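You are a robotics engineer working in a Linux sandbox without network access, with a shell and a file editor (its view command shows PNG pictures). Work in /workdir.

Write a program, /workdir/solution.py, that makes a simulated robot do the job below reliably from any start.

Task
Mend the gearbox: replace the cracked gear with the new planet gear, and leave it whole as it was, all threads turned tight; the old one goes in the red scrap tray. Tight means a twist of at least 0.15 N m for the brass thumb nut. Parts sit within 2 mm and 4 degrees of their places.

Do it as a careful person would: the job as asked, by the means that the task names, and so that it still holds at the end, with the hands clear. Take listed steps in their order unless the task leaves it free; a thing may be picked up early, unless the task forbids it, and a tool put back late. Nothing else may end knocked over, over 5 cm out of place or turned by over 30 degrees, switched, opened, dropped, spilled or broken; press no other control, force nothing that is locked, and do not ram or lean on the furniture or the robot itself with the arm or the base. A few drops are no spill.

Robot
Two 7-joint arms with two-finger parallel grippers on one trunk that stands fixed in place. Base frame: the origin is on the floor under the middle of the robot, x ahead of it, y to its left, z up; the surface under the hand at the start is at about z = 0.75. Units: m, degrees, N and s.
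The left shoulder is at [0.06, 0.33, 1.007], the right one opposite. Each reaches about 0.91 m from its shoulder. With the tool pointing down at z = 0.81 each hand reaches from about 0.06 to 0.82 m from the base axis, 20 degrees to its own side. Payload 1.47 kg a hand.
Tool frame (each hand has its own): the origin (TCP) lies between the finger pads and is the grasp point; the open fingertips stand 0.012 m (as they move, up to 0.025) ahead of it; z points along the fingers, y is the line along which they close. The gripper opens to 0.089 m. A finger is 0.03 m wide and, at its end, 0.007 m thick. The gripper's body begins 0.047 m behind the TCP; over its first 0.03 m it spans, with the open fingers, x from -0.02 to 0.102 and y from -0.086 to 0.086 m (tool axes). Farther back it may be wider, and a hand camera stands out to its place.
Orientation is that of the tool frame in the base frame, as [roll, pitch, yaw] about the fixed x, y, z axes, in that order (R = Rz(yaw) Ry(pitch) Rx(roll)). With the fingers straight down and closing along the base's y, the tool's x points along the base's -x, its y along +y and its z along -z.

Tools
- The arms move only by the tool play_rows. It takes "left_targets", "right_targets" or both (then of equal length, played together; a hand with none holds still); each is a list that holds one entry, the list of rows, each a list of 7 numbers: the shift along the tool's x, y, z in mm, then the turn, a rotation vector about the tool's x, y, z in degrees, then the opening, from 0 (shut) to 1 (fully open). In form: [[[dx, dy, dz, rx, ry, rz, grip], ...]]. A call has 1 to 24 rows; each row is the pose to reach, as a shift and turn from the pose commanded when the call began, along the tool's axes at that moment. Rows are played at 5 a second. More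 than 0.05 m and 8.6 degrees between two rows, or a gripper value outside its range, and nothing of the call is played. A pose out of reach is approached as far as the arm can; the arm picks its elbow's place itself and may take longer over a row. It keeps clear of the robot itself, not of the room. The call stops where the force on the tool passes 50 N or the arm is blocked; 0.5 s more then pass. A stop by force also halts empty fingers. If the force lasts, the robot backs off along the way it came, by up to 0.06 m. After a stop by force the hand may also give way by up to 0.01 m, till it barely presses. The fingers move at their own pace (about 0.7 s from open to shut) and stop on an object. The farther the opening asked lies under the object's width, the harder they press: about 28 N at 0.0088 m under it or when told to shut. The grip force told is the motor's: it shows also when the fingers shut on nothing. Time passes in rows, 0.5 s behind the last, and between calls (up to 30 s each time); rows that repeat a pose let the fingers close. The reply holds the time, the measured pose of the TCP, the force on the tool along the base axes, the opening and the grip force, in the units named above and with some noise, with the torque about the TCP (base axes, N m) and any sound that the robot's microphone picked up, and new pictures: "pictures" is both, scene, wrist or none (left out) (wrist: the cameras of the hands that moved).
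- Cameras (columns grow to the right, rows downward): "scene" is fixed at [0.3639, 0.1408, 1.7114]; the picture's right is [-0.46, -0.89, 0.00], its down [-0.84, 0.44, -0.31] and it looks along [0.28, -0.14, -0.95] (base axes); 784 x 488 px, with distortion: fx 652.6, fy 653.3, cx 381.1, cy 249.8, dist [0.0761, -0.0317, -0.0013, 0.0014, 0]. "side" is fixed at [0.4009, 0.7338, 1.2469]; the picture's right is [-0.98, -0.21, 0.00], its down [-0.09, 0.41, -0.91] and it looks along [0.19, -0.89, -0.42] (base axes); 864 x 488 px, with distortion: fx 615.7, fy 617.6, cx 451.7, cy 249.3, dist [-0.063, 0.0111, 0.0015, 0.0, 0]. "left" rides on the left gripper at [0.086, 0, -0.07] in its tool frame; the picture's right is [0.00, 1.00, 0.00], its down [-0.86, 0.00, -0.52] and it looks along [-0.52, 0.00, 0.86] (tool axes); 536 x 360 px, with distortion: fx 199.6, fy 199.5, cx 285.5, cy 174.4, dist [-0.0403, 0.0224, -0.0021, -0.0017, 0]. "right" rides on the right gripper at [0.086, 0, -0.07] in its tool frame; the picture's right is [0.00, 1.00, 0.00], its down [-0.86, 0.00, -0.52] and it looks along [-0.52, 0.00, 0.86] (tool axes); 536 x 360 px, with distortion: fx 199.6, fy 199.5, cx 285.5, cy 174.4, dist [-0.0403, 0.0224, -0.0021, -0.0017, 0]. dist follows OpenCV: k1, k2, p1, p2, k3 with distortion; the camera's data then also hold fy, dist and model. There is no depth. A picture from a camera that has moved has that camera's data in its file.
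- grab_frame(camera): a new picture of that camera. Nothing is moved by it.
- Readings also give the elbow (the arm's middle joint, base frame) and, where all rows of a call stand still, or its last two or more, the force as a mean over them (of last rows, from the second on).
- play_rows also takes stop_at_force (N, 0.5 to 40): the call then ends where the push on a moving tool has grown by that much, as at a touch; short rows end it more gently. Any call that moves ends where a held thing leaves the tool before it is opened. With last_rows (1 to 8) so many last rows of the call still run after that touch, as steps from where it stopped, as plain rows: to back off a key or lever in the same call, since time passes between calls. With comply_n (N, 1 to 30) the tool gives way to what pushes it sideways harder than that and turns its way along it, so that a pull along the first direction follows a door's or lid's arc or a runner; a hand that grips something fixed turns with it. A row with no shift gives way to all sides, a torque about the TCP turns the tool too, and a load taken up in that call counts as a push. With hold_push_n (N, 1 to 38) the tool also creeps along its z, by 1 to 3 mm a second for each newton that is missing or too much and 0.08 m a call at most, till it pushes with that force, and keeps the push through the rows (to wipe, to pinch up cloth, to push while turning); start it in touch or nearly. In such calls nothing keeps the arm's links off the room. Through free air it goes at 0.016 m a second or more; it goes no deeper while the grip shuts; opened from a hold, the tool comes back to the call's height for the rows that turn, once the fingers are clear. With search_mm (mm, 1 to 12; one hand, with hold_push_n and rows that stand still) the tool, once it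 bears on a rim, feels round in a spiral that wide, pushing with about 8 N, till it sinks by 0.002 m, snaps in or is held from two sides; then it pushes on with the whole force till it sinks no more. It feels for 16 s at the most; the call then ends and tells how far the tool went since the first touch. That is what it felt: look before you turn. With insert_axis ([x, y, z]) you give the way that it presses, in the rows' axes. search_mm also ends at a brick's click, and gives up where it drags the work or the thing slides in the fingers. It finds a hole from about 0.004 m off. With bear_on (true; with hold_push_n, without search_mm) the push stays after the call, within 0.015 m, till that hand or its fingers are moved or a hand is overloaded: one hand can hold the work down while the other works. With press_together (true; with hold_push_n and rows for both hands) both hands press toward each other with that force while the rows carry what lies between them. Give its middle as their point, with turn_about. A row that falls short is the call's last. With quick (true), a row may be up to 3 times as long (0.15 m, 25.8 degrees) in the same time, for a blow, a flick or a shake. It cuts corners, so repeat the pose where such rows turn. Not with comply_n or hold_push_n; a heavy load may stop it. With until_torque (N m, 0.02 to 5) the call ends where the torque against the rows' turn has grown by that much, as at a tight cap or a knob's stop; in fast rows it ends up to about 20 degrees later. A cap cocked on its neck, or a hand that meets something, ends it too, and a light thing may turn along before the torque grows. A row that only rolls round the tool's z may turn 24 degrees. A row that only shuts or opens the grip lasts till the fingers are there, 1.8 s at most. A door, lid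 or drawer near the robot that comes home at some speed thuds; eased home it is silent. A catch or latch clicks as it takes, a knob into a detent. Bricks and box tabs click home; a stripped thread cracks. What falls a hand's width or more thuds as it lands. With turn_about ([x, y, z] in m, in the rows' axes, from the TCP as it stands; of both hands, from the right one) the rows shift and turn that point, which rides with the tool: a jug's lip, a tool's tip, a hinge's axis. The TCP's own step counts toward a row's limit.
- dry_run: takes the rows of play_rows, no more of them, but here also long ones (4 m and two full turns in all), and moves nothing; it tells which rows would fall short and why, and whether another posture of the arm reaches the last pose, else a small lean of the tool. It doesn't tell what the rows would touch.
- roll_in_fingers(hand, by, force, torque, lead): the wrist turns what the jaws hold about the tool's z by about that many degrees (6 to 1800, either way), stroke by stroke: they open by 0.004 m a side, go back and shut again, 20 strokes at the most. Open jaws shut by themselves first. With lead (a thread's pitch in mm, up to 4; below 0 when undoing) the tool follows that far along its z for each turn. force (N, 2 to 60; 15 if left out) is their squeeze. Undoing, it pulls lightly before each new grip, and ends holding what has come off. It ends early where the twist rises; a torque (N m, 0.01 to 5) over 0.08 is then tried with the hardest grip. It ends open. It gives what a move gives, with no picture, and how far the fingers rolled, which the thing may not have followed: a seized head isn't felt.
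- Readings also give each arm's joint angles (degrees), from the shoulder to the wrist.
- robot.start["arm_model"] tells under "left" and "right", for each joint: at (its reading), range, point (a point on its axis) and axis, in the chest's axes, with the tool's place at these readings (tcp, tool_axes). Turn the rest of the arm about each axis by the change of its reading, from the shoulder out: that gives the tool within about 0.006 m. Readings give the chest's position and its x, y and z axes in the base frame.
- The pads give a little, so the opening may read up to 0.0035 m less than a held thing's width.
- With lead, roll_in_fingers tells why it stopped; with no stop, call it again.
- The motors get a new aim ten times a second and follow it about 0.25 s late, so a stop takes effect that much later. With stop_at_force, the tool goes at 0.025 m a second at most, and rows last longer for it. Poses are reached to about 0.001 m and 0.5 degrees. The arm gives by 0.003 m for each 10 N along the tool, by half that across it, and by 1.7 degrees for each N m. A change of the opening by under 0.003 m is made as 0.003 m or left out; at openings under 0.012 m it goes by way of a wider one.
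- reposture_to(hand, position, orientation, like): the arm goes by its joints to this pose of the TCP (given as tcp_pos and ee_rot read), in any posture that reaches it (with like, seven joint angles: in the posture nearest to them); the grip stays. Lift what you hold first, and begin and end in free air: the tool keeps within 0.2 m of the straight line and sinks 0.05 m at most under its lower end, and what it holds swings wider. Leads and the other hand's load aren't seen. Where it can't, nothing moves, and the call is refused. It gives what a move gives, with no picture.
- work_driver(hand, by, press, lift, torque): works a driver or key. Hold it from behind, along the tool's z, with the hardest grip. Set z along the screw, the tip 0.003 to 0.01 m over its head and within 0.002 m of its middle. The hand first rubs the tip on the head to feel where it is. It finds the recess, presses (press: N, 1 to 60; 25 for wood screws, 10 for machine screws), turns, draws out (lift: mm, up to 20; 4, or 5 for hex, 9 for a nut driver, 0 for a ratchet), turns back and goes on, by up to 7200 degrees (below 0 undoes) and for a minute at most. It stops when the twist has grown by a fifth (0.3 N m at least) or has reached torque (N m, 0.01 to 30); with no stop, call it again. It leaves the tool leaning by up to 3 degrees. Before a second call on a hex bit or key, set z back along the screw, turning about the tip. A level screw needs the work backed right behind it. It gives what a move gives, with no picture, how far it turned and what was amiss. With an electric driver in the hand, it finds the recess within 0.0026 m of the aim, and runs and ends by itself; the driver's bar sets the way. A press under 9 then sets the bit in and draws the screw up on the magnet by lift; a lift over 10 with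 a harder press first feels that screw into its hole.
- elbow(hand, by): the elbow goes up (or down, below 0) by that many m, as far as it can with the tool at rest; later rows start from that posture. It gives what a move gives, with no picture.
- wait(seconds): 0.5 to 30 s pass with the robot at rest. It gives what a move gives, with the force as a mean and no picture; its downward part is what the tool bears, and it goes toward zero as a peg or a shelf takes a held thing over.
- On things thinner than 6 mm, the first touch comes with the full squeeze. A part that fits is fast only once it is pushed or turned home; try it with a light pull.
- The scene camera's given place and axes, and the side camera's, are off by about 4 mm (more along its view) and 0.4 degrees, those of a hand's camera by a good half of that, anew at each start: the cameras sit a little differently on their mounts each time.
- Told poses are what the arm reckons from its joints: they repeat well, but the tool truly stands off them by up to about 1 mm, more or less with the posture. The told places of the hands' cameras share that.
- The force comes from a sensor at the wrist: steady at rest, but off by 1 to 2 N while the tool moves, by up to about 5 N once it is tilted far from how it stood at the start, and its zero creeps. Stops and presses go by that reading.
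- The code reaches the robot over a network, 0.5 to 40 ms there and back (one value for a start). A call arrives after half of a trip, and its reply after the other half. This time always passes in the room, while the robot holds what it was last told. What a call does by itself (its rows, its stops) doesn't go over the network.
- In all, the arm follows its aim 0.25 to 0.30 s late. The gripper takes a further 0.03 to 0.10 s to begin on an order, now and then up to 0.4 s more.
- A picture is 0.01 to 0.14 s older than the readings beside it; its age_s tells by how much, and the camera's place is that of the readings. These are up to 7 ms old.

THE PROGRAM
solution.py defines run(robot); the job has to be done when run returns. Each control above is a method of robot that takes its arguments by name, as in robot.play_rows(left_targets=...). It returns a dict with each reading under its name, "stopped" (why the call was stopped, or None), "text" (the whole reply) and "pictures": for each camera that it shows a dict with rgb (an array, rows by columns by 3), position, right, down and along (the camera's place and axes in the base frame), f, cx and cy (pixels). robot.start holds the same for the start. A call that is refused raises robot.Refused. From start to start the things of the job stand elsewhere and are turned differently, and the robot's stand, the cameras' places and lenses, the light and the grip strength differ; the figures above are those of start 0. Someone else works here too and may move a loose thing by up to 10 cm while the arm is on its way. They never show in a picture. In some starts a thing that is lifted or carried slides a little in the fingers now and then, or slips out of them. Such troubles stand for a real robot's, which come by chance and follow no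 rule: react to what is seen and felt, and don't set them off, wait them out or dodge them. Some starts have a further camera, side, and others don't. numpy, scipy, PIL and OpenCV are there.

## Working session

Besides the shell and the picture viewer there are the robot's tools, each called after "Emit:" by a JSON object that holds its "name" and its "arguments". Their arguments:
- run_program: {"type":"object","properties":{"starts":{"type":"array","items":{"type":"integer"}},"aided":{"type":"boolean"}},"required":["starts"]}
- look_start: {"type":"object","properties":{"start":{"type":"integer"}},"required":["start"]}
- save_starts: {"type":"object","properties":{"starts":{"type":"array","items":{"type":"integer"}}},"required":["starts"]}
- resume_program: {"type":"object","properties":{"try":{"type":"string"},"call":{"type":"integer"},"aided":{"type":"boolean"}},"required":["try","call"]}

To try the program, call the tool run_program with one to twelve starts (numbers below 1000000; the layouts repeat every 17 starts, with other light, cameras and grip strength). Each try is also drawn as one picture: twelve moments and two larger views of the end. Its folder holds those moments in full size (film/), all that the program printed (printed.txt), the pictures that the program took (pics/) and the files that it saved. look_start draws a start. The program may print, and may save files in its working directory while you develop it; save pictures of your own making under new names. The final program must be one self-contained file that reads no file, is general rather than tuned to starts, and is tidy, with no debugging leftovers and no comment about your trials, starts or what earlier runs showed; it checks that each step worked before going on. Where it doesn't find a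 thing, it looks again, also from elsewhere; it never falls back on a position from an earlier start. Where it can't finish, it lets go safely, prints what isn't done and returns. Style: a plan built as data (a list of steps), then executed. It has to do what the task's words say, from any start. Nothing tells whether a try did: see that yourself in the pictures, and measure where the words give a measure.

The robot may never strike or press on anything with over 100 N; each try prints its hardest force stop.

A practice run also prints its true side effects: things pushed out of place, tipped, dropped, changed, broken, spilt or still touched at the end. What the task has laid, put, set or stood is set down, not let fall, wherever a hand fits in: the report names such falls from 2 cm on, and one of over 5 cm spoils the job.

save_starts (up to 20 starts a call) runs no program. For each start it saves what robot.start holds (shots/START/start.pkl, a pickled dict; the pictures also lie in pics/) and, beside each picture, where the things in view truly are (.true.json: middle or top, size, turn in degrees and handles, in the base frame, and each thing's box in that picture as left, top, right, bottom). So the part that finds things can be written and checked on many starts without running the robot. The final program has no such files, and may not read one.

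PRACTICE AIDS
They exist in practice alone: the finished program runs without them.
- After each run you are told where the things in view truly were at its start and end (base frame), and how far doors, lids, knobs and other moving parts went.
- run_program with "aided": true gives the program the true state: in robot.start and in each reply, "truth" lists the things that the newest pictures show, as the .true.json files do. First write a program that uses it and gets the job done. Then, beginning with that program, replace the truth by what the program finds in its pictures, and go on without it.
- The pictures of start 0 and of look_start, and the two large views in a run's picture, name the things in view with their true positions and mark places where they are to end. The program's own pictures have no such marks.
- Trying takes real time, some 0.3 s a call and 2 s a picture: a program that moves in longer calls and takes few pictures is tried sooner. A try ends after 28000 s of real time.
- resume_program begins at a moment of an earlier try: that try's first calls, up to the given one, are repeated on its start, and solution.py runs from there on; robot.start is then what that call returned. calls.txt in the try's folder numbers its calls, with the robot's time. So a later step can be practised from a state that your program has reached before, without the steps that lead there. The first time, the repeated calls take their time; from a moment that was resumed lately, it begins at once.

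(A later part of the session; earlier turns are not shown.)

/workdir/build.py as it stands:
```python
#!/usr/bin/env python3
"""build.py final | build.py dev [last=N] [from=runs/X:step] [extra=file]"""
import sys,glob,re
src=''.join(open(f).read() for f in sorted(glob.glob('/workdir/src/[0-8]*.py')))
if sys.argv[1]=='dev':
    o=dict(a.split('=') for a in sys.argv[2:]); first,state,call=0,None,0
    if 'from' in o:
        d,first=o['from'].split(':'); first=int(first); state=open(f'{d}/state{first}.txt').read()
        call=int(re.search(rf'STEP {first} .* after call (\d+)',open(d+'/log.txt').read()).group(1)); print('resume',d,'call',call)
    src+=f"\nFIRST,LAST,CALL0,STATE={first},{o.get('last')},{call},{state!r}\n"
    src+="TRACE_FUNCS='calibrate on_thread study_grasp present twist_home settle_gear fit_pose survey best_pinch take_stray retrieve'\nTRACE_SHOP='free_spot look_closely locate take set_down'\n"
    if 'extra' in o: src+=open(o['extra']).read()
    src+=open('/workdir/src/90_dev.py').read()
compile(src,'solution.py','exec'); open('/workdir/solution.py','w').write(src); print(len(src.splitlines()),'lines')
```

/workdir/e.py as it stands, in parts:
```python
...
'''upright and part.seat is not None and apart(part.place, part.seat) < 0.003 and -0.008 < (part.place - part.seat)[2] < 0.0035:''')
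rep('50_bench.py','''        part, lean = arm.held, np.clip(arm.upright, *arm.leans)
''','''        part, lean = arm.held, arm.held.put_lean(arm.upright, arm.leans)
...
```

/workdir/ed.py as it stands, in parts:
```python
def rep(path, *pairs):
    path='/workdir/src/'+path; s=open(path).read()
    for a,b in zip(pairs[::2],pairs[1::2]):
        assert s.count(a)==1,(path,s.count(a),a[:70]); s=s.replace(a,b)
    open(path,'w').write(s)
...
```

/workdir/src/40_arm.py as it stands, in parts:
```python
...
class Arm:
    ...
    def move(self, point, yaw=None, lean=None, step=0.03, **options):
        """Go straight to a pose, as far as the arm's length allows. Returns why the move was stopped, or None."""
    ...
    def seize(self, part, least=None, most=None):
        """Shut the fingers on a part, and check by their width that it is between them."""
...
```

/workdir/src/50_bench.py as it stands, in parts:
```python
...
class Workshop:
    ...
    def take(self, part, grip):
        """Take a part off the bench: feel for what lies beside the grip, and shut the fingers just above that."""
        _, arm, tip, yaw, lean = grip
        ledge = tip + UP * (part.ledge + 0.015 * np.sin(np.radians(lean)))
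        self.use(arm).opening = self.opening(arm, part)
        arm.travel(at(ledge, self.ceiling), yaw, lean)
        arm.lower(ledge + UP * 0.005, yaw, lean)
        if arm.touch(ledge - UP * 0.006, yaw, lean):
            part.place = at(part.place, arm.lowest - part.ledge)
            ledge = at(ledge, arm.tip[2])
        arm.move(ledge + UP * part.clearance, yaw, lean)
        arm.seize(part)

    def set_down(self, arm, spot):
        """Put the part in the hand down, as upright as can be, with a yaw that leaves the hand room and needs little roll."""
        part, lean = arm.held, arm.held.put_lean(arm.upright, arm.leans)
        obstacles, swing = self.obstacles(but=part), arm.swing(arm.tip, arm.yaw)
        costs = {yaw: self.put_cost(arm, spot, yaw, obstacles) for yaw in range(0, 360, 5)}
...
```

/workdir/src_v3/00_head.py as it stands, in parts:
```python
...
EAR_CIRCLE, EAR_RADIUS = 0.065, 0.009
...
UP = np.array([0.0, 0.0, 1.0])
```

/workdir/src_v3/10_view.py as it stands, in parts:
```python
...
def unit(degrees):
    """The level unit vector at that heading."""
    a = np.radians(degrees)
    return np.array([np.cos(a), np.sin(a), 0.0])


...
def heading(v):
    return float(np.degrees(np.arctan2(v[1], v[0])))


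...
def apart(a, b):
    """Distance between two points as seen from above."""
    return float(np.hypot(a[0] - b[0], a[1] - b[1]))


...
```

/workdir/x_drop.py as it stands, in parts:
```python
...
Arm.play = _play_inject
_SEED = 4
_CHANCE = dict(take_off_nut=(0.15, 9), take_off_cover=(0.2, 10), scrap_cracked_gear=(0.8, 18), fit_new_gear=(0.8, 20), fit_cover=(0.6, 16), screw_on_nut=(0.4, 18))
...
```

```bash
cd /workdir; python3 - <<'E'
from ed import *
rep('50_bench.py',"""        arm.move(ledge + UP * part.clearance, yaw, lean)
        arm.seize(part)
""","""        arm.move(ledge + UP * part.clearance, yaw, lean)
        arm.seize(part)
        overhang = EAR_CIRCLE + EAR_RADIUS + part.radius - apart(part.place, self.centre)
        if overhang > 0:    # it may reach under the gearbox, and must come out before it goes up
            arm.move(arm.tip + UP * 0.018)
            arm.move(arm.tip + (overhang + 0.003) * unit(heading(part.place - self.centre)), step=0.01, stop_at_force=6)
""")
E
cat src/10_view.py | sed -n 30,141p; cat src/20_find.py
```

```text
def without_cast(rgb):
    """The picture with its grey things made neutral."""
    high, low = rgb.max(-1), rgb.min(-1)
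    grey = rgb[(high - low < 0.25 * high) & (high > 40) & (high < 240)]
    if len(grey) < 1000:
        return rgb
    cast = np.median(grey / grey.mean(-1, keepdims=True), 0)
    return (rgb / cast).clip(0, 255).astype(np.float32)


def painted(rgb, paint):
    """How well each pixel fits the paint, from 0 to 1."""
    hue, spread, least = paint
    h, s, v = cv2.split(cv2.cvtColor(rgb / 255, cv2.COLOR_RGB2HSV))
    return (2 * (1.25 - abs(wrap(h - hue)) / spread)).clip(0, 1) * (10 * (s - least)).clip(0, 1) * (v > 0.07)


def glaring(rgb):
    """How far each pixel is bleached by a lamp's reflection, from 0 to 1."""
    return ((np.median(rgb, -1) - 190) / 30).clip(0, 1)


def brightness(rgb):
    return np.log(rgb.mean(-1) + 8)


def morph(image, operation, radius, shape=cv2.MORPH_ELLIPSE):
    return cv2.morphologyEx(image, operation, cv2.getStructuringElement(shape, (2 * int(radius) + 1,) * 2))


class View:
    """A picture with its camera; `mount` corrects the camera's told place and axes."""

    def __init__(self, picture, mount=None):
        self.picture = picture
        self.rgb = without_cast(np.asarray(picture["rgb"], np.float32))
        self.bench_grey = np.median(self.rgb[:len(self.rgb) // 2].mean(-1))
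        self.focal = np.array([picture["f"], picture.get("fy", picture["f"])], float)
        self.middle = np.array([picture["cx"], picture["cy"]], float)
        self.dist = np.array(picture.get("dist", np.zeros(5)), float)
        self.told_place = np.array(picture["position"], float)
        self.told_axes = np.array([picture[k] for k in ("right", "down", "along")], float).T
        self.remount(np.zeros(6) if mount is None else mount)

    def remount(self, mount):
        self.place = self.told_place + self.told_axes @ mount[:3]
        self.axes = self.told_axes @ Rotation.from_rotvec(mount[3:]).as_matrix()

    def project(self, points):
        q = (np.asarray(points, float) - self.place) @ self.axes
        depth = np.maximum(q[..., 2], 1e-4)
        x, y = np.clip(q[..., 0] / depth, -2, 2), np.clip(q[..., 1] / depth, -2, 2)
        k1, k2, p1, p2, k3 = self.dist
        r2 = x * x + y * y
        radial = 1 + r2 * (k1 + r2 * (k2 + r2 * k3))
        u = x * radial + 2 * p1 * x * y + p2 * (r2 + 2 * x * x)
        v = y * radial + p1 * (r2 + 2 * y * y) + 2 * p2 * x * y
        return np.stack([u, v], -1) * self.focal + self.middle

    def sample(self, points):
        """Colours at a 2-D array of points in space, and which of them are in the picture."""
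        uv = self.project(points).astype(np.float32)
        rows, cols = self.rgb.shape[:2]
        seen = (uv[..., 0] > 1) & (uv[..., 0] < cols - 2) & (uv[..., 1] > 1) & (uv[..., 1] < rows - 2)
        colours = cv2.remap(self.rgb, uv[..., 0], uv[..., 1], cv2.INTER_CUBIC, borderMode=cv2.BORDER_REPLICATE)
        return np.clip(colours, 0, 255), seen

    def clear(self, points):
        """Which points lie in the part of a hand camera's picture that the wide open fingers leave free."""
        across, down, along = np.moveaxis((points - self.place) @ self.axes, -1, 0)
        return down < np.where(abs(across) < 0.3 * along, 0.6, 0.17) * along

    def plan(self, centre, half, step):
        """The level plane through `centre`, redrawn as from straight above."""
        return Plan(self, np.asarray(centre, float), half, step)

    def around(self, centre, radii, count=72):
        """Colours on level circles about `centre`: one row for each heading."""
        return self.sample(centre + spokes(count)[:, None] * np.asarray(radii)[None, :, None])


class Plan:
    """A top view: columns run along x, rows along y."""

    def __init__(self, view, centre, half, step):
        ticks = np.arange(-round(half / step), round(half / step) + 1) * step
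        self.step = step
        self.points = centre + np.stack([*np.meshgrid(ticks, ticks), np.zeros((len(ticks),) * 2)], -1)
        self.rgb, self.seen = view.sample(self.points)

    def kernel(self, reach):
        """Coordinates of a square filter that reaches so far from its middle."""
        ticks = np.arange(-np.ceil(reach / self.step), np.ceil(reach / self.step) + 1) * self.step
        return np.meshgrid(ticks, ticks)

    def mean(self, image, mask):
        return cv2.filter2D(image.astype(np.float32), -1, (mask / mask.sum()).astype(np.float32))

    def band(self, image, inner, outer):
        """Mean of `image` over a ring about each point."""
        r = np.hypot(*self.kernel(outer))
        return self.mean(image, (r >= inner) & (r <= outer))

    def peaks(self, score, least, spacing, most=8):
        score, found = np.where(self.seen, score, -np.inf), []
        while len(found) < most and score.max() > least:
            index = np.unravel_index(np.argmax(score), score.shape)
            found.append(self.points[index].copy())
            score[np.linalg.norm(self.points - found[-1], axis=-1) < spacing] = -np.inf
        return found

# ---------------------------------------------------------------- measuring in a picture

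def find_hole(view, guess, radius, reach, face, rim=2.0):
    """The middle of a dark round hole in a level face, within `reach` of `guess`; None if there is none.

    `face` tells how well colours fit that face, which reaches `rim` times as far out as the hole.
    """
    plan = view.plan(guess, reach + (rim + 0.5) * radius, radius / 10)
    light = brightness(plan.rgb)
    x, y = plan.kernel(rim * radius)
    r, bearing = np.hypot(x, y), np.arctan2(y, x)
    border = (r > 1.25 * radius) & (r < rim * radius)
    sides = [plan.mean(light, border & (np.cos(bearing - a) > 0.7)) for a in np.arange(6) * np.pi / 3]
    darker = np.sort(sides, 0)[:3].mean(0) - plan.band(light, 0, 0.8 * radius)
    darker *= (plan.mean(face(plan.rgb), border) > 0.5) & (np.linalg.norm(plan.points - guess, axis=-1) < reach)
    for middle in plan.peaks(darker, 0.2, 1.0, most=1):
        middle, size = fit_edge(view, middle, radius)
        if 0.6 < size < 1.42:
            return middle
    return None


def fit_edge(view, centre, radius):
    """The circle of about that radius along which the brightness rises outward: its middle, and its size in radii."""
    radii, count = radius * np.linspace(0.4, 1.6, 25), 48
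    for _ in range(3):
        rise = np.diff(view.around(centre, radii, count)[0].mean(-1), axis=1).clip(0) ** 2 + 1e-9
        edge = rise @ (radii[1:] + radii[:-1]) / 2 / rise.sum(1)
        weight = np.sqrt(rise.sum(1) / np.median(rise.sum(1))).clip(0, 1)
        fit = least_squares(lambda q: weight * (spokes(count)[:, :2] @ q[:2] + q[2] - edge / radius), [0, 0, 1],
                            loss="soft_l1", f_scale=0.05)
        centre = centre + [*fit.x[:2] * radius, 0]
    return centre, fit.x[2]


def ripple(values, order, weight=1.0):
    """Heading and strength of the pattern that repeats `order` times in values taken round a circle."""
    weight = weight * np.ones(len(values))
    turns = np.exp(2j * np.pi * order * np.arange(len(values)) / len(values))
    wave = np.average((values - np.average(values, weights=weight)) * turns, weights=weight)
    return float(np.degrees(np.angle(wave)) / order), float(abs(wave))


def studs_of(centre, turn, scale=1.0):
    return [centre + scale * STUD_CIRCLE * unit(turn + 120 * k) for k in range(3)]


def calibrate(sightings, top, turn, height_doubt):
    """Fit a hand camera's mount and the gearbox's place to the nuts' holes, seen from several sides.

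    `sightings` holds (view, number of the nut, pixel). Returns the mount, the point amid the nuts' tops,
    the first nut's heading and the worst miss in pixels.
    """
    def misses(q):
        studs, pixels = studs_of(q[6:9], q[9]), []
        for view, k, seen in sightings:
            view.remount(q[:6])
            pixels.append((view.project(studs[k]) - seen) / 0.3)
        return np.concatenate([*pixels, q[:3] / 0.003, q[3:6] / np.radians(0.25), [(q[8] - top[2]) / height_doubt]])

    fit = least_squares(misses, [*np.zeros(6), *top, turn], x_scale=[0.001] * 9 + [1.0])
    return fit.x[:6], fit.x[6:9], float(fit.x[9]), 0.3 * abs(fit.fun[:-7]).max()
```

```bash
cd /workdir; sed -i 's/^_SEED = 4/_SEED = 5/' x_drop.py; ./build.py dev extra=x_drop.py
```

```text
1986 lines
```

Emit:
{"name": "run_program", "arguments": {"starts": [47,48,49,50,51,52,53,55,59,63], "aided": true}}

```text
start 47: the program ran to its end; ended at 903 s after 482 calls; force stops 0; side effects: none; picture: runs/029_start47/film.png
truly, at the start (base frame, m): sun gear middle [0.586, -0.02, 0.811], turned -90.0 degrees; planet gear middle [0.616, -0.02, 0.811], turned 10.0 degrees; planet gear middle [0.426, -0.091, 0.76], turned 101.0 degrees; planet gear middle [0.571, -0.046, 0.811], turned -110.0 degrees; ring gear middle [0.586, -0.02, 0.811], turned -90.0 degrees; gearbox cover middle [0.586, -0.02, 0.826], turned -90.0 degrees; brass thumb nut middle [0.616, -0.02, 0.837], turned -90.0 degrees; brass thumb nut middle [0.571, 0.006, 0.837], turned -90.0 degrees; brass thumb nut middle [0.571, -0.046, 0.837], turned -90.0 degrees; cracked gear middle [0.571, 0.006, 0.811], turned 130.0 degrees; scrap top [0.543, 0.101, 0.756], turned -17.0 degrees; nozzle case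 middle [0.471, 0.315, 0.773], turned -90.0 degrees; red scrap tray middle [0.543, 0.101, 0.763], turned -17.0 degrees; glue stick middle [0.561, 0.315, 0.793], turned -90.0 degrees; grease pot middle [0.471, 0.395, 0.771], turned -90.0 degrees
truly, at the end (base frame, m): sun gear middle [0.586, -0.02, 0.811], turned -93.0 degrees; planet gear middle [0.616, -0.02, 0.811], turned 14.0 degrees; planet gear middle [0.345, -0.19, 0.76], turned 2.0 degrees; planet gear middle [0.571, -0.046, 0.811], turned -111.0 degrees; ring gear middle [0.585, -0.019, 0.811], turned -89.0 degrees; gearbox cover middle [0.387, 0.0, 0.754], turned -105.0 degrees; brass thumb nut middle [0.646, 0.1, 0.759], turned -90.0 degrees; brass thumb nut middle [0.436, 0.09, 0.757], turned -65.0 degrees; brass thumb nut middle [0.496, -0.13, 0.759], turned -71.0 degrees; cracked gear middle [0.541, 0.102, 0.766], turned -149.0 degrees; scrap top [0.543, 0.101, 0.756], turned -17.0 degrees; nozzle case middle [0.471, 0.315, 0.773], turned -90.0 degrees; glue stick middle [0.561, 0.315, 0.793], turned -90.0 degrees; grease pot middle [0.471, 0.395, 0.771], turned -90.0 degrees; cleaner bottle middle [0.561, 0.395, 0.8], turned -90.0 degrees
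trying again: the cracked gear slipped out of the fingers
trying again: the new gear slipped out of the fingers
trying again: the new gear sticks
trying again: the left hand did not get where it was sent
trying again: the left hand did not get where it was sent
trying again: the left hand did not get where it was sent
trying again: the left hand did not get where it was sent
trying again: the left hand did not get where it was sent
trying again: the left hand did not get where it was sent
stopped: the left hand did not get where it was sent; not done: fit the new gear, put the cover back, screw on
t=903 calls=482 right elbow min -0.436

start 48: the program ran to its end; ended at 955 s after 535 calls; force stops 0; side effects: none; picture: runs/029_start48/film.png
truly, at the start (base frame, m): sun gear middle [0.686, 0.08, 0.811], turned -90.0 degrees; planet gear middle [0.716, 0.08, 0.811], turned 10.0 degrees; planet gear middle [0.641, 0.215, 0.762], turned 39.0 degrees; planet gear middle [0.671, 0.054, 0.811], turned -110.0 degrees; ring gear middle [0.686, 0.08, 0.811], turned -90.0 degrees; gearbox cover middle [0.686, 0.08, 0.826], turned -90.0 degrees; brass thumb nut middle [0.716, 0.08, 0.837], turned -90.0 degrees; brass thumb nut middle [0.671, 0.106, 0.837], turned -90.0 degrees; brass thumb nut middle [0.671, 0.054, 0.837], turned -90.0 degrees; cracked gear middle [0.671, 0.106, 0.811], turned 130.0 degrees; scrap top [0.683, -0.119, 0.756], turned 150.0 degrees; nozzle case middle [0.571, 0.415, 0.773], turned -90.0 degrees; red scrap tray middle [0.683, -0.119, 0.763], turned 150.0 degrees; glue stick middle [0.661, 0.415, 0.793], turned -90.0 degrees; grease pot middle [0.571, 0.495, 0.771], turned -90.0 degrees
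truly, at the end (base frame, m): sun gear middle [0.686, 0.08, 0.811], turned -90.0 degrees; planet gear middle [0.716, 0.08, 0.811], turned 10.0 degrees; planet gear middle [0.671, 0.106, 0.811], turned 29.0 degrees; planet gear middle [0.671, 0.054, 0.811], turned -110.0 degrees; ring gear middle [0.686, 0.08, 0.811], turned -90.0 degrees; gearbox cover middle [0.686, 0.08, 0.826], turned -90.0 degrees; brass thumb nut middle [0.716, 0.08, 0.837], turned -24.0 degrees; brass thumb nut middle [0.671, 0.106, 0.837], turned -35.0 degrees; brass thumb nut middle [0.671, 0.054, 0.837], turned -41.0 degrees; cracked gear middle [0.681, -0.115, 0.766], turned 25.0 degrees; scrap top [0.683, -0.119, 0.756], turned 150.0 degrees; nozzle case middle [0.571, 0.415, 0.773], turned -90.0 degrees
trying again: the cracked gear slipped out of the fingers
trying again: the fingers did not get hold of the new gear
the gearbox is mended
t=955 calls=535 right elbow min -0.368

start 49: the program ran to its end; ended at 1157 s after 631 calls; force stops 0; side effects: none; picture: runs/029_start49/film.png
truly, at the start (base frame, m): sun gear middle [0.586, 0.08, 0.811], turned -90.0 degrees; planet gear middle [0.616, 0.08, 0.811], turned 10.0 degrees; planet gear middle [0.532, -0.181, 0.762], turned -137.0 degrees; planet gear middle [0.571, 0.054, 0.811], turned -110.0 degrees; ring gear middle [0.586, 0.08, 0.811], turned -90.0 degrees; gearbox cover middle [0.586, 0.08, 0.826], turned -90.0 degrees; brass thumb nut middle [0.616, 0.08, 0.837], turned -90.0 degrees; brass thumb nut middle [0.571, 0.106, 0.837], turned -90.0 degrees; brass thumb nut middle [0.571, 0.054, 0.837], turned -90.0 degrees; cracked gear middle [0.571, 0.106, 0.811], turned 130.0 degrees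; scrap top [0.705, -0.014, 0.756], turned -99.0 degrees; nozzle case middle [0.471, 0.415, 0.773], turned -90.0 degrees; glue stick middle [0.561, 0.415, 0.793], turned -90.0 degrees; grease pot middle [0.471, 0.495, 0.771], turned -90.0 degrees; cleaner bottle middle [0.561, 0.495, 0.8], turned -90.0 degrees
truly, at the end (base frame, m): sun gear middle [0.586, 0.08, 0.811], turned -90.0 degrees; planet gear middle [0.616, 0.08, 0.811], turned 10.0 degrees; planet gear middle [0.571, 0.106, 0.811], turned -111.0 degrees; planet gear middle [0.571, 0.055, 0.811], turned -111.0 degrees; ring gear middle [0.586, 0.081, 0.811], turned -90.0 degrees; gearbox cover middle [0.586, 0.08, 0.826], turned -90.0 degrees; brass thumb nut middle [0.616, 0.08, 0.837], turned -52.0 degrees; brass thumb nut middle [0.571, 0.106, 0.837], turned 29.0 degrees; brass thumb nut middle [0.571, 0.054, 0.837], turned -27.0 degrees; cracked gear middle [0.702, -0.017, 0.766], turned 140.0 degrees; scrap top [0.705, -0.014, 0.756], turned -99.0 degrees; glue stick middle [0.561, 0.415, 0.793], turned -90.0 degrees
trying again: the second nut slipped out of the fingers
trying again: the cracked gear slipped out of the fingers
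trying again: the new gear slipped out of the fingers
trying again: the cover slipped out of the fingers
trying again: the second nut slipped out of the fingers
the gearbox is mended
t=1157 calls=631 right elbow min -0.3741

start 50: the program ran to its end; ended at 1110 s after 634 calls; force stops 0; side effects: none; picture: runs/029_start50/film.png
truly, at the start (base frame, m): sun gear middle [0.586, 0.08, 0.811], turned -90.0 degrees; planet gear middle [0.616, 0.08, 0.811], turned 10.0 degrees; planet gear middle [0.534, -0.052, 0.762], turned -134.0 degrees; planet gear middle [0.571, 0.054, 0.811], turned -110.0 degrees; ring gear middle [0.586, 0.08, 0.811], turned -90.0 degrees; gearbox cover middle [0.586, 0.08, 0.826], turned -90.0 degrees; brass thumb nut middle [0.616, 0.08, 0.837], turned -90.0 degrees; brass thumb nut middle [0.571, 0.106, 0.837], turned -90.0 degrees; brass thumb nut middle [0.571, 0.054, 0.837], turned -90.0 degrees; cracked gear middle [0.571, 0.106, 0.811], turned 130.0 degrees; scrap top [0.636, -0.097, 0.756], turned -8.0 degrees; nozzle case middle [0.471, 0.415, 0.773], turned -90.0 degrees; glue stick middle [0.561, 0.415, 0.793], turned -90.0 degrees; grease pot middle [0.471, 0.495, 0.771], turned -90.0 degrees; cleaner bottle middle [0.561, 0.495, 0.8], turned -90.0 degrees; red scrap tray middle [0.636, -0.097, 0.763], turned -8.0 degrees
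truly, at the end (base frame, m): sun gear middle [0.586, 0.08, 0.811], turned -90.0 degrees; planet gear middle [0.616, 0.08, 0.811], turned 10.0 degrees; planet gear middle [0.571, 0.106, 0.811], turned -111.0 degrees; planet gear middle [0.571, 0.054, 0.811], turned -110.0 degrees; ring gear middle [0.586, 0.081, 0.811], turned -90.0 degrees; gearbox cover middle [0.586, 0.08, 0.826], turned -90.0 degrees; brass thumb nut middle [0.616, 0.08, 0.837], turned -8.0 degrees; brass thumb nut middle [0.571, 0.106, 0.837], turned -37.0 degrees; brass thumb nut middle [0.571, 0.054, 0.837], turned 69.0 degrees; cracked gear middle [0.636, -0.099, 0.766], turned -109.0 degrees; scrap top [0.636, -0.097, 0.756], turned -8.0 degrees; glue stick middle [0.561, 0.415, 0.793], turned -90.0 degrees
trying again: the third nut slipped out of the fingers
trying again: the cracked gear slipped out of the fingers
trying again: the third nut slipped out of the fingers
the gearbox is mended
t=1110 calls=634 right elbow min -0.376

start 51: the program ran to its end; ended at 958 s after 553 calls; force stops 0; side effects: none; picture: runs/029_start51/film.png
truly, at the start (base frame, m): sun gear middle [0.586, 0.03, 0.811], turned -90.0 degrees; planet gear middle [0.616, 0.03, 0.811], turned 10.0 degrees; planet gear middle [0.583, 0.2, 0.762], turned 28.0 degrees; planet gear middle [0.571, 0.004, 0.811], turned -110.0 degrees; ring gear middle [0.586, 0.03, 0.811], turned -90.0 degrees; gearbox cover middle [0.586, 0.03, 0.826], turned -90.0 degrees; brass thumb nut middle [0.616, 0.03, 0.837], turned -90.0 degrees; brass thumb nut middle [0.571, 0.056, 0.837], turned -90.0 degrees; brass thumb nut middle [0.571, 0.004, 0.837], turned -90.0 degrees; cracked gear middle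 [0.571, 0.056, 0.811], turned 130.0 degrees; scrap top [0.693, -0.154, 0.756], turned 91.0 degrees; red scrap tray middle [0.693, -0.154, 0.763], turned 91.0 degrees; nozzle case middle [0.471, 0.365, 0.773], turned -90.0 degrees; glue stick middle [0.561, 0.365, 0.793], turned -90.0 degrees
truly, at the end (base frame, m): sun gear middle [0.586, 0.03, 0.811], turned -90.0 degrees; planet gear middle [0.616, 0.03, 0.811], turned 10.0 degrees; planet gear middle [0.571, 0.056, 0.811], turned 11.0 degrees; planet gear middle [0.571, 0.004, 0.811], turned -110.0 degrees; ring gear middle [0.586, 0.03, 0.811], turned -90.0 degrees; gearbox cover middle [0.586, 0.03, 0.826], turned -90.0 degrees; brass thumb nut middle [0.616, 0.03, 0.837], turned -11.0 degrees; brass thumb nut middle [0.571, 0.056, 0.837], turned -25.0 degrees; brass thumb nut middle [0.571, 0.004, 0.837], turned 148.0 degrees; cracked gear middle [0.691, -0.153, 0.766], turned -150.0 degrees; scrap top [0.693, -0.154, 0.756], turned 91.0 degrees; nozzle case middle [0.471, 0.365, 0.773], turned -90.0 degrees; glue stick middle [0.561, 0.365, 0.793], turned -90.0 degrees; grease pot middle [0.471, 0.445, 0.771], turned -90.0 degrees; cleaner bottle middle [0.561, 0.445, 0.8], turned -90.0 degrees
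trying again: the cracked gear slipped out of the fingers
trying again: the new gear slipped out of the fingers
trying again: the cover slipped out of the fingers
trying again: the third nut slipped out of the fingers
the gearbox is mended
t=958 calls=553 right elbow min -0.404

start 52: the program ran to its end; ended at 960 s after 544 calls; force stops 0; side effects: none; picture: runs/029_start52/film.png
truly, at the start (base frame, m): sun gear middle [0.586, 0.08, 0.811], turned -90.0 degrees; planet gear middle [0.616, 0.08, 0.811], turned 10.0 degrees; planet gear middle [0.497, 0.144, 0.762], turned 4.0 degrees; planet gear middle [0.571, 0.054, 0.811], turned -110.0 degrees; ring gear middle [0.586, 0.08, 0.811], turned -90.0 degrees; gearbox cover middle [0.586, 0.08, 0.826], turned -90.0 degrees; brass thumb nut middle [0.616, 0.08, 0.837], turned -90.0 degrees; brass thumb nut middle [0.571, 0.106, 0.837], turned -90.0 degrees; brass thumb nut middle [0.571, 0.054, 0.837], turned -90.0 degrees; cracked gear middle [0.571, 0.106, 0.811], turned 130.0 degrees; scrap top [0.699, -0.052, 0.756], turned 94.0 degrees; nozzle case middle [0.471, 0.415, 0.773], turned -90.0 degrees; glue stick middle [0.561, 0.415, 0.793], turned -90.0 degrees; grease pot middle [0.471, 0.495, 0.771], turned -90.0 degrees; cleaner bottle middle [0.561, 0.495, 0.8], turned -90.0 degrees
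truly, at the end (base frame, m): sun gear middle [0.586, 0.08, 0.811], turned -90.0 degrees; planet gear middle [0.616, 0.08, 0.811], turned 10.0 degrees; planet gear middle [0.571, 0.106, 0.811], turned 11.0 degrees; planet gear middle [0.571, 0.054, 0.811], turned -110.0 degrees; ring gear middle [0.586, 0.08, 0.811], turned -90.0 degrees; gearbox cover middle [0.586, 0.08, 0.826], turned -90.0 degrees; brass thumb nut middle [0.616, 0.08, 0.837], turned -23.0 degrees; brass thumb nut middle [0.571, 0.106, 0.837], turned -37.0 degrees; brass thumb nut middle [0.571, 0.054, 0.837], turned -24.0 degrees; cracked gear middle [0.695, -0.054, 0.766], turned 100.0 degrees; scrap top [0.699, -0.052, 0.756], turned 94.0 degrees; glue stick middle [0.561, 0.415, 0.793], turned -90.0 degrees; cleaner bottle middle [0.561, 0.495, 0.8], turned -90.0 degrees
trying again: the cracked gear slipped out of the fingers
trying again: the new gear slipped out of the fingers
trying again: the second nut slipped out of the fingers
the gearbox is mended
t=960 calls=544 right elbow min -0.3339

start 53: the program ran to its end; ended at 1106 s after 593 calls; force stops 0; side effects: none; picture: runs/029_start53/film.png
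truly, at the start (base frame, m): sun gear middle [0.586, 0.08, 0.811], turned -90.0 degrees; planet gear middle [0.616, 0.08, 0.811], turned 10.0 degrees; planet gear middle [0.574, -0.02, 0.762], turned 117.0 degrees; planet gear middle [0.571, 0.054, 0.811], turned -110.0 degrees; ring gear middle [0.586, 0.08, 0.811], turned -90.0 degrees; gearbox cover middle [0.586, 0.08, 0.826], turned -90.0 degrees; brass thumb nut middle [0.616, 0.08, 0.837], turned -90.0 degrees; brass thumb nut middle [0.571, 0.106, 0.837], turned -90.0 degrees; brass thumb nut middle [0.571, 0.054, 0.837], turned -90.0 degrees; cracked gear middle [0.571, 0.106, 0.811], turned 130.0 degrees; scrap top [0.716, -0.09, 0.756], turned -90.0 degrees; red scrap tray middle [0.716, -0.09, 0.763], turned -90.0 degrees; nozzle case middle [0.471, 0.415, 0.773], turned -90.0 degrees
truly, at the end (base frame, m): sun gear middle [0.586, 0.08, 0.811], turned -90.0 degrees; planet gear middle [0.616, 0.08, 0.811], turned 10.0 degrees; planet gear middle [0.571, 0.106, 0.811], turned -30.0 degrees; planet gear middle [0.571, 0.054, 0.811], turned -111.0 degrees; ring gear middle [0.586, 0.081, 0.811], turned -90.0 degrees; gearbox cover middle [0.586, 0.08, 0.826], turned -90.0 degrees; brass thumb nut middle [0.616, 0.08, 0.837], turned -23.0 degrees; brass thumb nut middle [0.571, 0.106, 0.837], turned -36.0 degrees; brass thumb nut middle [0.571, 0.054, 0.837], turned -23.0 degrees; cracked gear middle [0.713, -0.089, 0.766], turned 101.0 degrees; scrap top [0.716, -0.09, 0.756], turned -90.0 degrees; nozzle case middle [0.471, 0.415, 0.773], turned -90.0 degrees; glue stick middle [0.561, 0.415, 0.793], turned -90.0 degrees; grease pot middle [0.471, 0.495, 0.771], turned -90.0 degrees; cleaner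 bottle middle [0.561, 0.495, 0.8], turned -90.0 degrees
trying again: the cracked gear slipped out of the fingers
trying again: the new gear slipped out of the fingers
trying again: the cover slipped out of the fingers
the gearbox is mended
t=1106 calls=593 right elbow min -0.3692

start 55: the program ran to its end; ended at 1153 s after 650 calls; force stops 0; side effects: none; picture: runs/029_start55/film.png
truly, at the start (base frame, m): sun gear middle [0.636, -0.02, 0.811], turned -90.0 degrees; planet gear middle [0.666, -0.02, 0.811], turned 10.0 degrees; planet gear middle [0.585, -0.099, 0.762], turned 173.0 degrees; planet gear middle [0.621, -0.046, 0.811], turned -110.0 degrees; ring gear middle [0.636, -0.02, 0.811], turned -90.0 degrees; gearbox cover middle [0.636, -0.02, 0.826], turned -90.0 degrees; brass thumb nut middle [0.666, -0.02, 0.837], turned -90.0 degrees; brass thumb nut middle [0.621, 0.006, 0.837], turned -90.0 degrees; brass thumb nut middle [0.621, -0.046, 0.837], turned -90.0 degrees; cracked gear middle [0.621, 0.006, 0.811], turned 130.0 degrees; scrap top [0.766, -0.19, 0.756], turned -90.0 degrees; nozzle case middle [0.521, 0.315, 0.773], turned -90.0 degrees; glue stick middle [0.611, 0.315, 0.793], turned -90.0 degrees
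truly, at the end (base frame, m): sun gear middle [0.636, -0.02, 0.811], turned -90.0 degrees; planet gear middle [0.666, -0.02, 0.811], turned 10.0 degrees; planet gear middle [0.621, 0.007, 0.811], turned -170.0 degrees; planet gear middle [0.621, -0.046, 0.811], turned -110.0 degrees; ring gear middle [0.636, -0.02, 0.811], turned -90.0 degrees; gearbox cover middle [0.636, -0.019, 0.826], turned -90.0 degrees; brass thumb nut middle [0.666, -0.02, 0.837], turned -8.0 degrees; brass thumb nut middle [0.621, 0.006, 0.837], turned -20.0 degrees; brass thumb nut middle [0.621, -0.046, 0.837], turned 114.0 degrees; cracked gear middle [0.762, -0.192, 0.766], turned 90.0 degrees; scrap top [0.766, -0.19, 0.756], turned -90.0 degrees; glue stick middle [0.611, 0.315, 0.793], turned -90.0 degrees
trying again: the cover slipped out of the fingers
trying again: the fingers did not get hold of the new gear
trying again: the cover slipped out of the fingers
trying again: the first nut slipped out of the fingers
trying again: the third nut slipped out of the fingers
the gearbox is mended
t=1153 calls=650 right elbow min -0.4178

start 59: the program ran to its end; ended at 1164 s after 635 calls; force stops 0; side effects: none; picture: runs/029_start59/film.png
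truly, at the start (base frame, m): sun gear middle [0.586, 0.08, 0.811], turned -90.0 degrees; planet gear middle [0.616, 0.08, 0.811], turned 10.0 degrees; planet gear middle [0.596, -0.028, 0.762], turned -158.0 degrees; planet gear middle [0.571, 0.054, 0.811], turned -110.0 degrees; ring gear middle [0.586, 0.08, 0.811], turned -90.0 degrees; gearbox cover middle [0.586, 0.08, 0.826], turned -90.0 degrees; brass thumb nut middle [0.616, 0.08, 0.837], turned -90.0 degrees; brass thumb nut middle [0.571, 0.106, 0.837], turned -90.0 degrees; brass thumb nut middle [0.571, 0.054, 0.837], turned -90.0 degrees; cracked gear middle [0.571, 0.106, 0.811], turned 130.0 degrees; scrap top [0.716, -0.09, 0.756], turned -90.0 degrees; nozzle case middle [0.471, 0.415, 0.773], turned -90.0 degrees; glue stick middle [0.561, 0.415, 0.793], turned -90.0 degrees
truly, at the end (base frame, m): sun gear middle [0.586, 0.08, 0.811], turned -91.0 degrees; planet gear middle [0.616, 0.08, 0.811], turned 12.0 degrees; planet gear middle [0.571, 0.106, 0.811], turned -152.0 degrees; planet gear middle [0.571, 0.054, 0.811], turned -109.0 degrees; ring gear middle [0.586, 0.08, 0.811], turned -90.0 degrees; gearbox cover middle [0.586, 0.08, 0.826], turned -90.0 degrees; brass thumb nut middle [0.616, 0.08, 0.837], turned -18.0 degrees; brass thumb nut middle [0.571, 0.106, 0.837], turned -39.0 degrees; brass thumb nut middle [0.571, 0.054, 0.837], turned -89.0 degrees; cracked gear middle [0.719, -0.091, 0.766], turned 101.0 degrees; scrap top [0.716, -0.09, 0.756], turned -90.0 degrees; nozzle case middle [0.471, 0.415, 0.773], turned -90.0 degrees; glue stick middle [0.561, 0.415, 0.793], turned -90.0 degrees; cleaner bottle middle [0.561, 0.495, 0.8], turned -90.0 degrees
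trying again: the cracked gear slipped out of the fingers
trying again: the third nut slipped out of the fingers
the gearbox is mended
t=1164 calls=635 right elbow min -0.376

start 63: the program ran to its end; ended at 1140 s after 609 calls; force stops 0; side effects: none; picture: runs/029_start63/film.png
truly, at the start (base frame, m): sun gear middle [0.636, 0.03, 0.811], turned -90.0 degrees; planet gear middle [0.666, 0.03, 0.811], turned 10.0 degrees; planet gear middle [0.728, 0.054, 0.762], turned 176.0 degrees; planet gear middle [0.621, 0.004, 0.811], turned -110.0 degrees; ring gear middle [0.636, 0.03, 0.811], turned -90.0 degrees; gearbox cover middle [0.636, 0.03, 0.826], turned -90.0 degrees; brass thumb nut middle [0.666, 0.03, 0.837], turned -90.0 degrees; brass thumb nut middle [0.621, 0.056, 0.837], turned -90.0 degrees; brass thumb nut middle [0.621, 0.004, 0.837], turned -90.0 degrees; cracked gear middle [0.621, 0.056, 0.811], turned 130.0 degrees; scrap top [0.679, -0.125, 0.756], turned -153.0 degrees; nozzle case middle [0.521, 0.365, 0.773], turned -90.0 degrees; glue stick middle [0.611, 0.365, 0.793], turned -90.0 degrees
truly, at the end (base frame, m): sun gear middle [0.636, 0.03, 0.811], turned -75.0 degrees; planet gear middle [0.666, 0.03, 0.811], turned 1.0 degrees; planet gear middle [0.621, 0.056, 0.811], turned -103.0 degrees; planet gear middle [0.621, 0.004, 0.811], turned -118.0 degrees; ring gear middle [0.637, 0.03, 0.811], turned -94.0 degrees; gearbox cover middle [0.636, 0.03, 0.826], turned -90.0 degrees; brass thumb nut middle [0.666, 0.03, 0.837], turned -4.0 degrees; brass thumb nut middle [0.621, 0.056, 0.837], turned -45.0 degrees; brass thumb nut middle [0.621, 0.004, 0.837], turned -24.0 degrees; cracked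 gear middle [0.68, -0.127, 0.766], turned 61.0 degrees; scrap top [0.679, -0.125, 0.756], turned -153.0 degrees; nozzle case middle [0.521, 0.365, 0.773], turned -90.0 degrees; glue stick middle [0.611, 0.365, 0.793], turned -90.0 degrees; grease pot middle [0.521, 0.445, 0.771], turned -90.0 degrees; cleaner bottle middle [0.611, 0.445, 0.8], turned -90.0 degrees
trying again: the cracked gear slipped out of the fingers
trying again: the cover slipped out of the fingers
trying again: the first nut slipped out of the fingers
trying again: the second nut slipped out of the fingers
the gearbox is mended
t=1140 calls=609 right elbow min -0.4181
```

```bash
cd /workdir && ls && ls runs | tail -30 && wc -l src/*.py && ./ev.py 029_start47 | tail -60
```

```text
build.py
cases.pkl
dev.py
e.py
e1.py
e2.py
ed.py
ev.py
exp1.py
exp2.py
exp3.py
exp4.py
exp5.py
exp6.py
exp7.py
explib.py
inject.py
lg.sh
meas_cases.pkl
mounts8.pkl
pics
runs
shots
solution.py
src
src_v1
src_v2
src_v3
start0
summ.py
surveys.py
t.py
t_a.py
t_b.py
t_bench.py
t_c.py
t_cal.py
t_col.py
t_false.py
t_fit.py
t_fitlog.py
t_flip.py
t_gear.py
t_meas.py
t_pocket.py
t_re.py
t_ring.py
t_room.py
t_scores.py
t_show.py
t_teeth.py
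t_tray.py
t_votes.py
tools.py
tray_cases.pkl
v
x1.py
x_data.py
x_drop.py
021_start38
021_start41
022_start30
023_start33
024_start30
024_start33
024_start36
024_start37
024_start38
024_start39
024_start40
024_start42
024_start43
024_start44
024_start45
024_start46
025_start42
026_start42
027_start42
028_start42
029_start47
029_start48
029_start49
029_start50
029_start51
029_start52
029_start53
029_start55
029_start59
029_start63
   38 src/00_head.py
  141 src/10_view.py
   63 src/20_find.py
  281 src/30_parts.py
  275 src/40_arm.py
  284 src/50_bench.py
  169 src/55_stray.py
  117 src/56_retrieve.py
  413 src/60_steps.py
   92 src/70_plan.py
   79 src/90_dev.py
 1952 total
== runs/029_start47
 303[9] INJECTED drop of the cracked gear at [572.3 3.2 813.1] row 6
  fit (0.7703,[570.1 6.9 811.9],axis[ 0.15 -0.19 0.97]) | true cracked [571, 6, 820] 125/4
  fit (1.084,[416.6 149.2 750.7],axis[ 0. -0.02 1. ]) | true cracked [417, 149, 760] 132/0
 435[10] INJECTED drop of the new gear at [427.1 -93.6 854.1] row 5
  fit (0.6006,[556.8 -12.7 822.1],axis[-0.01 -0.63 -0.78]) | true planet  [556, -20, 815] -152/134
 481[10]  best_pinch(,new gear) = (222.5,left,[543.5 -13. 822.2],169.5,15,0.03989) [7.4s]
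 490[10]  take_stray(,new gear,(222.5,left,[543.5 -13. 822.2],169.5,15,0.03989)) !! Again('the new gear sticks')
 491[10]  retrieve(,new gear) !! Again('the new gear sticks')
 492[10] PRINT trying again: the new gear sticks
  fit (0.6992,[557.4 -12.6 821.7],axis[-0.08 -0.57 -0.82]) | true planet  [556, -19, 814] -59/134
 520[10]  best_pinch(,new gear) = (223.2,left,[564.1 -14.9 830.1],182.1,-60,0.04085) [7.7s]
  fit (0.734,[ 376.8 -108.2 770.3],axis[-0.98 -0.21 -0.03]) | true planet  [367, -110, 770] -79/90
 572[10]  best_pinch(,new gear) = (28.29,left,[ 373.1 -108.9 768.3],11.9,20,0.055) [0.2s]
 608[10] #423  left hand out of reach, approached as far as the arm can: row 5 (row 5: the arm would meet the other arm; short by 0.009 m and 8.
 609[10]  survey(,[ 346.3 -189.3 758.9]) !! Again('the left hand did not get where it was sent')
 610[10]  retrieve(,new gear) !! Again('the left hand did not get where it was sent')
 611[10] PRINT trying again: the left hand did not get where it was sent
 612[10] #424  left hand out of reach, approached as far as the arm can: row 1 (row 1: the arm would meet the other arm; short by 0.02 m and 0.0
 624[10] #434  left hand out of reach, approached as far as the arm can: row 5 (row 5: the arm would meet the other arm; short by 0.009 m and 8.
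 625[10]  survey(,[ 346.3 -189.3 758.9]) !! Again('the left hand did not get where it was sent')
 626[10]  retrieve(,new gear) !! Again('the left hand did not get where it was sent')
 627[10] PRINT trying again: the left hand did not get where it was sent
 628[10] #435  left hand out of reach, approached as far as the arm can: row 1 (row 1: the arm would meet the other arm; short by 0.021 m and 0.
 640[10] #445  left hand out of reach, approached as far as the arm can: row 5 (row 5: the arm would meet the other arm; short by 0.009 m and 8.
 641[10]  survey(,[ 346.3 -189.3 758.9]) !! Again('the left hand did not get where it was sent')
 642[10]  retrieve(,new gear) !! Again('the left hand did not get where it was sent')
 643[10] PRINT trying again: the left hand did not get where it was sent
 644[10] #446  left hand out of reach, approached as far as the arm can: row 1 (row 1: the arm would meet the other arm; short by 0.021 m and 0.
 656[10] #456  left hand out of reach, approached as far as the arm can: row 5 (row 5: the arm would meet the other arm; short by 0.009 m and 8.
 657[10]  survey(,[ 346.3 -189.3 758.9]) !! Again('the left hand did not get where it was sent')
 658[10]  retrieve(,new gear) !! Again('the left hand did not get where it was sent')
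 659[10] PRINT trying again: the left hand did not get where it was sent
 660[10] #457  left hand out of reach, approached as far as the arm can: row 1 (row 1: the arm would meet the other arm; short by 0.021 m and 0.
 672[10] #467  left hand out of reach, approached as far as the arm can: row 5 (row 5: the arm would meet the other arm; short by 0.009 m and 8.
 673[10]  survey(,[ 346.3 -189.3 758.9]) !! Again('the left hand did not get where it was sent')
 674[10]  retrieve(,new gear) !! Again('the left hand did not get where it was sent')
 675[10] PRINT trying again: the left hand did not get where it was sent
 676[10] #468  left hand out of reach, approached as far as the arm can: row 1 (row 1: the arm would meet the other arm; short by 0.021 m and 0.
 688[10] #478  left hand out of reach, approached as far as the arm can: row 5 (row 5: the arm would meet the other arm; short by 0.009 m and 8.
 689[10]  survey(,[ 346.3 -189.3 758.9]) !! Again('the left hand did not get where it was sent')
 690[10]  retrieve(,new gear) !! Again('the left hand did not get where it was sent')
 691[10] PRINT trying again: the left hand did not get where it was sent
 692[10] #479  left hand out of reach, approached as far as the arm can: row 1 (row 1: the arm would meet the other arm; short by 0.023 m and 0.
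 696[10] PRINT stopped: the left hand did not get where it was sent; not done: fit the new gear, put the cover back, screw on nut 1 and tighten it, screw on nu
```

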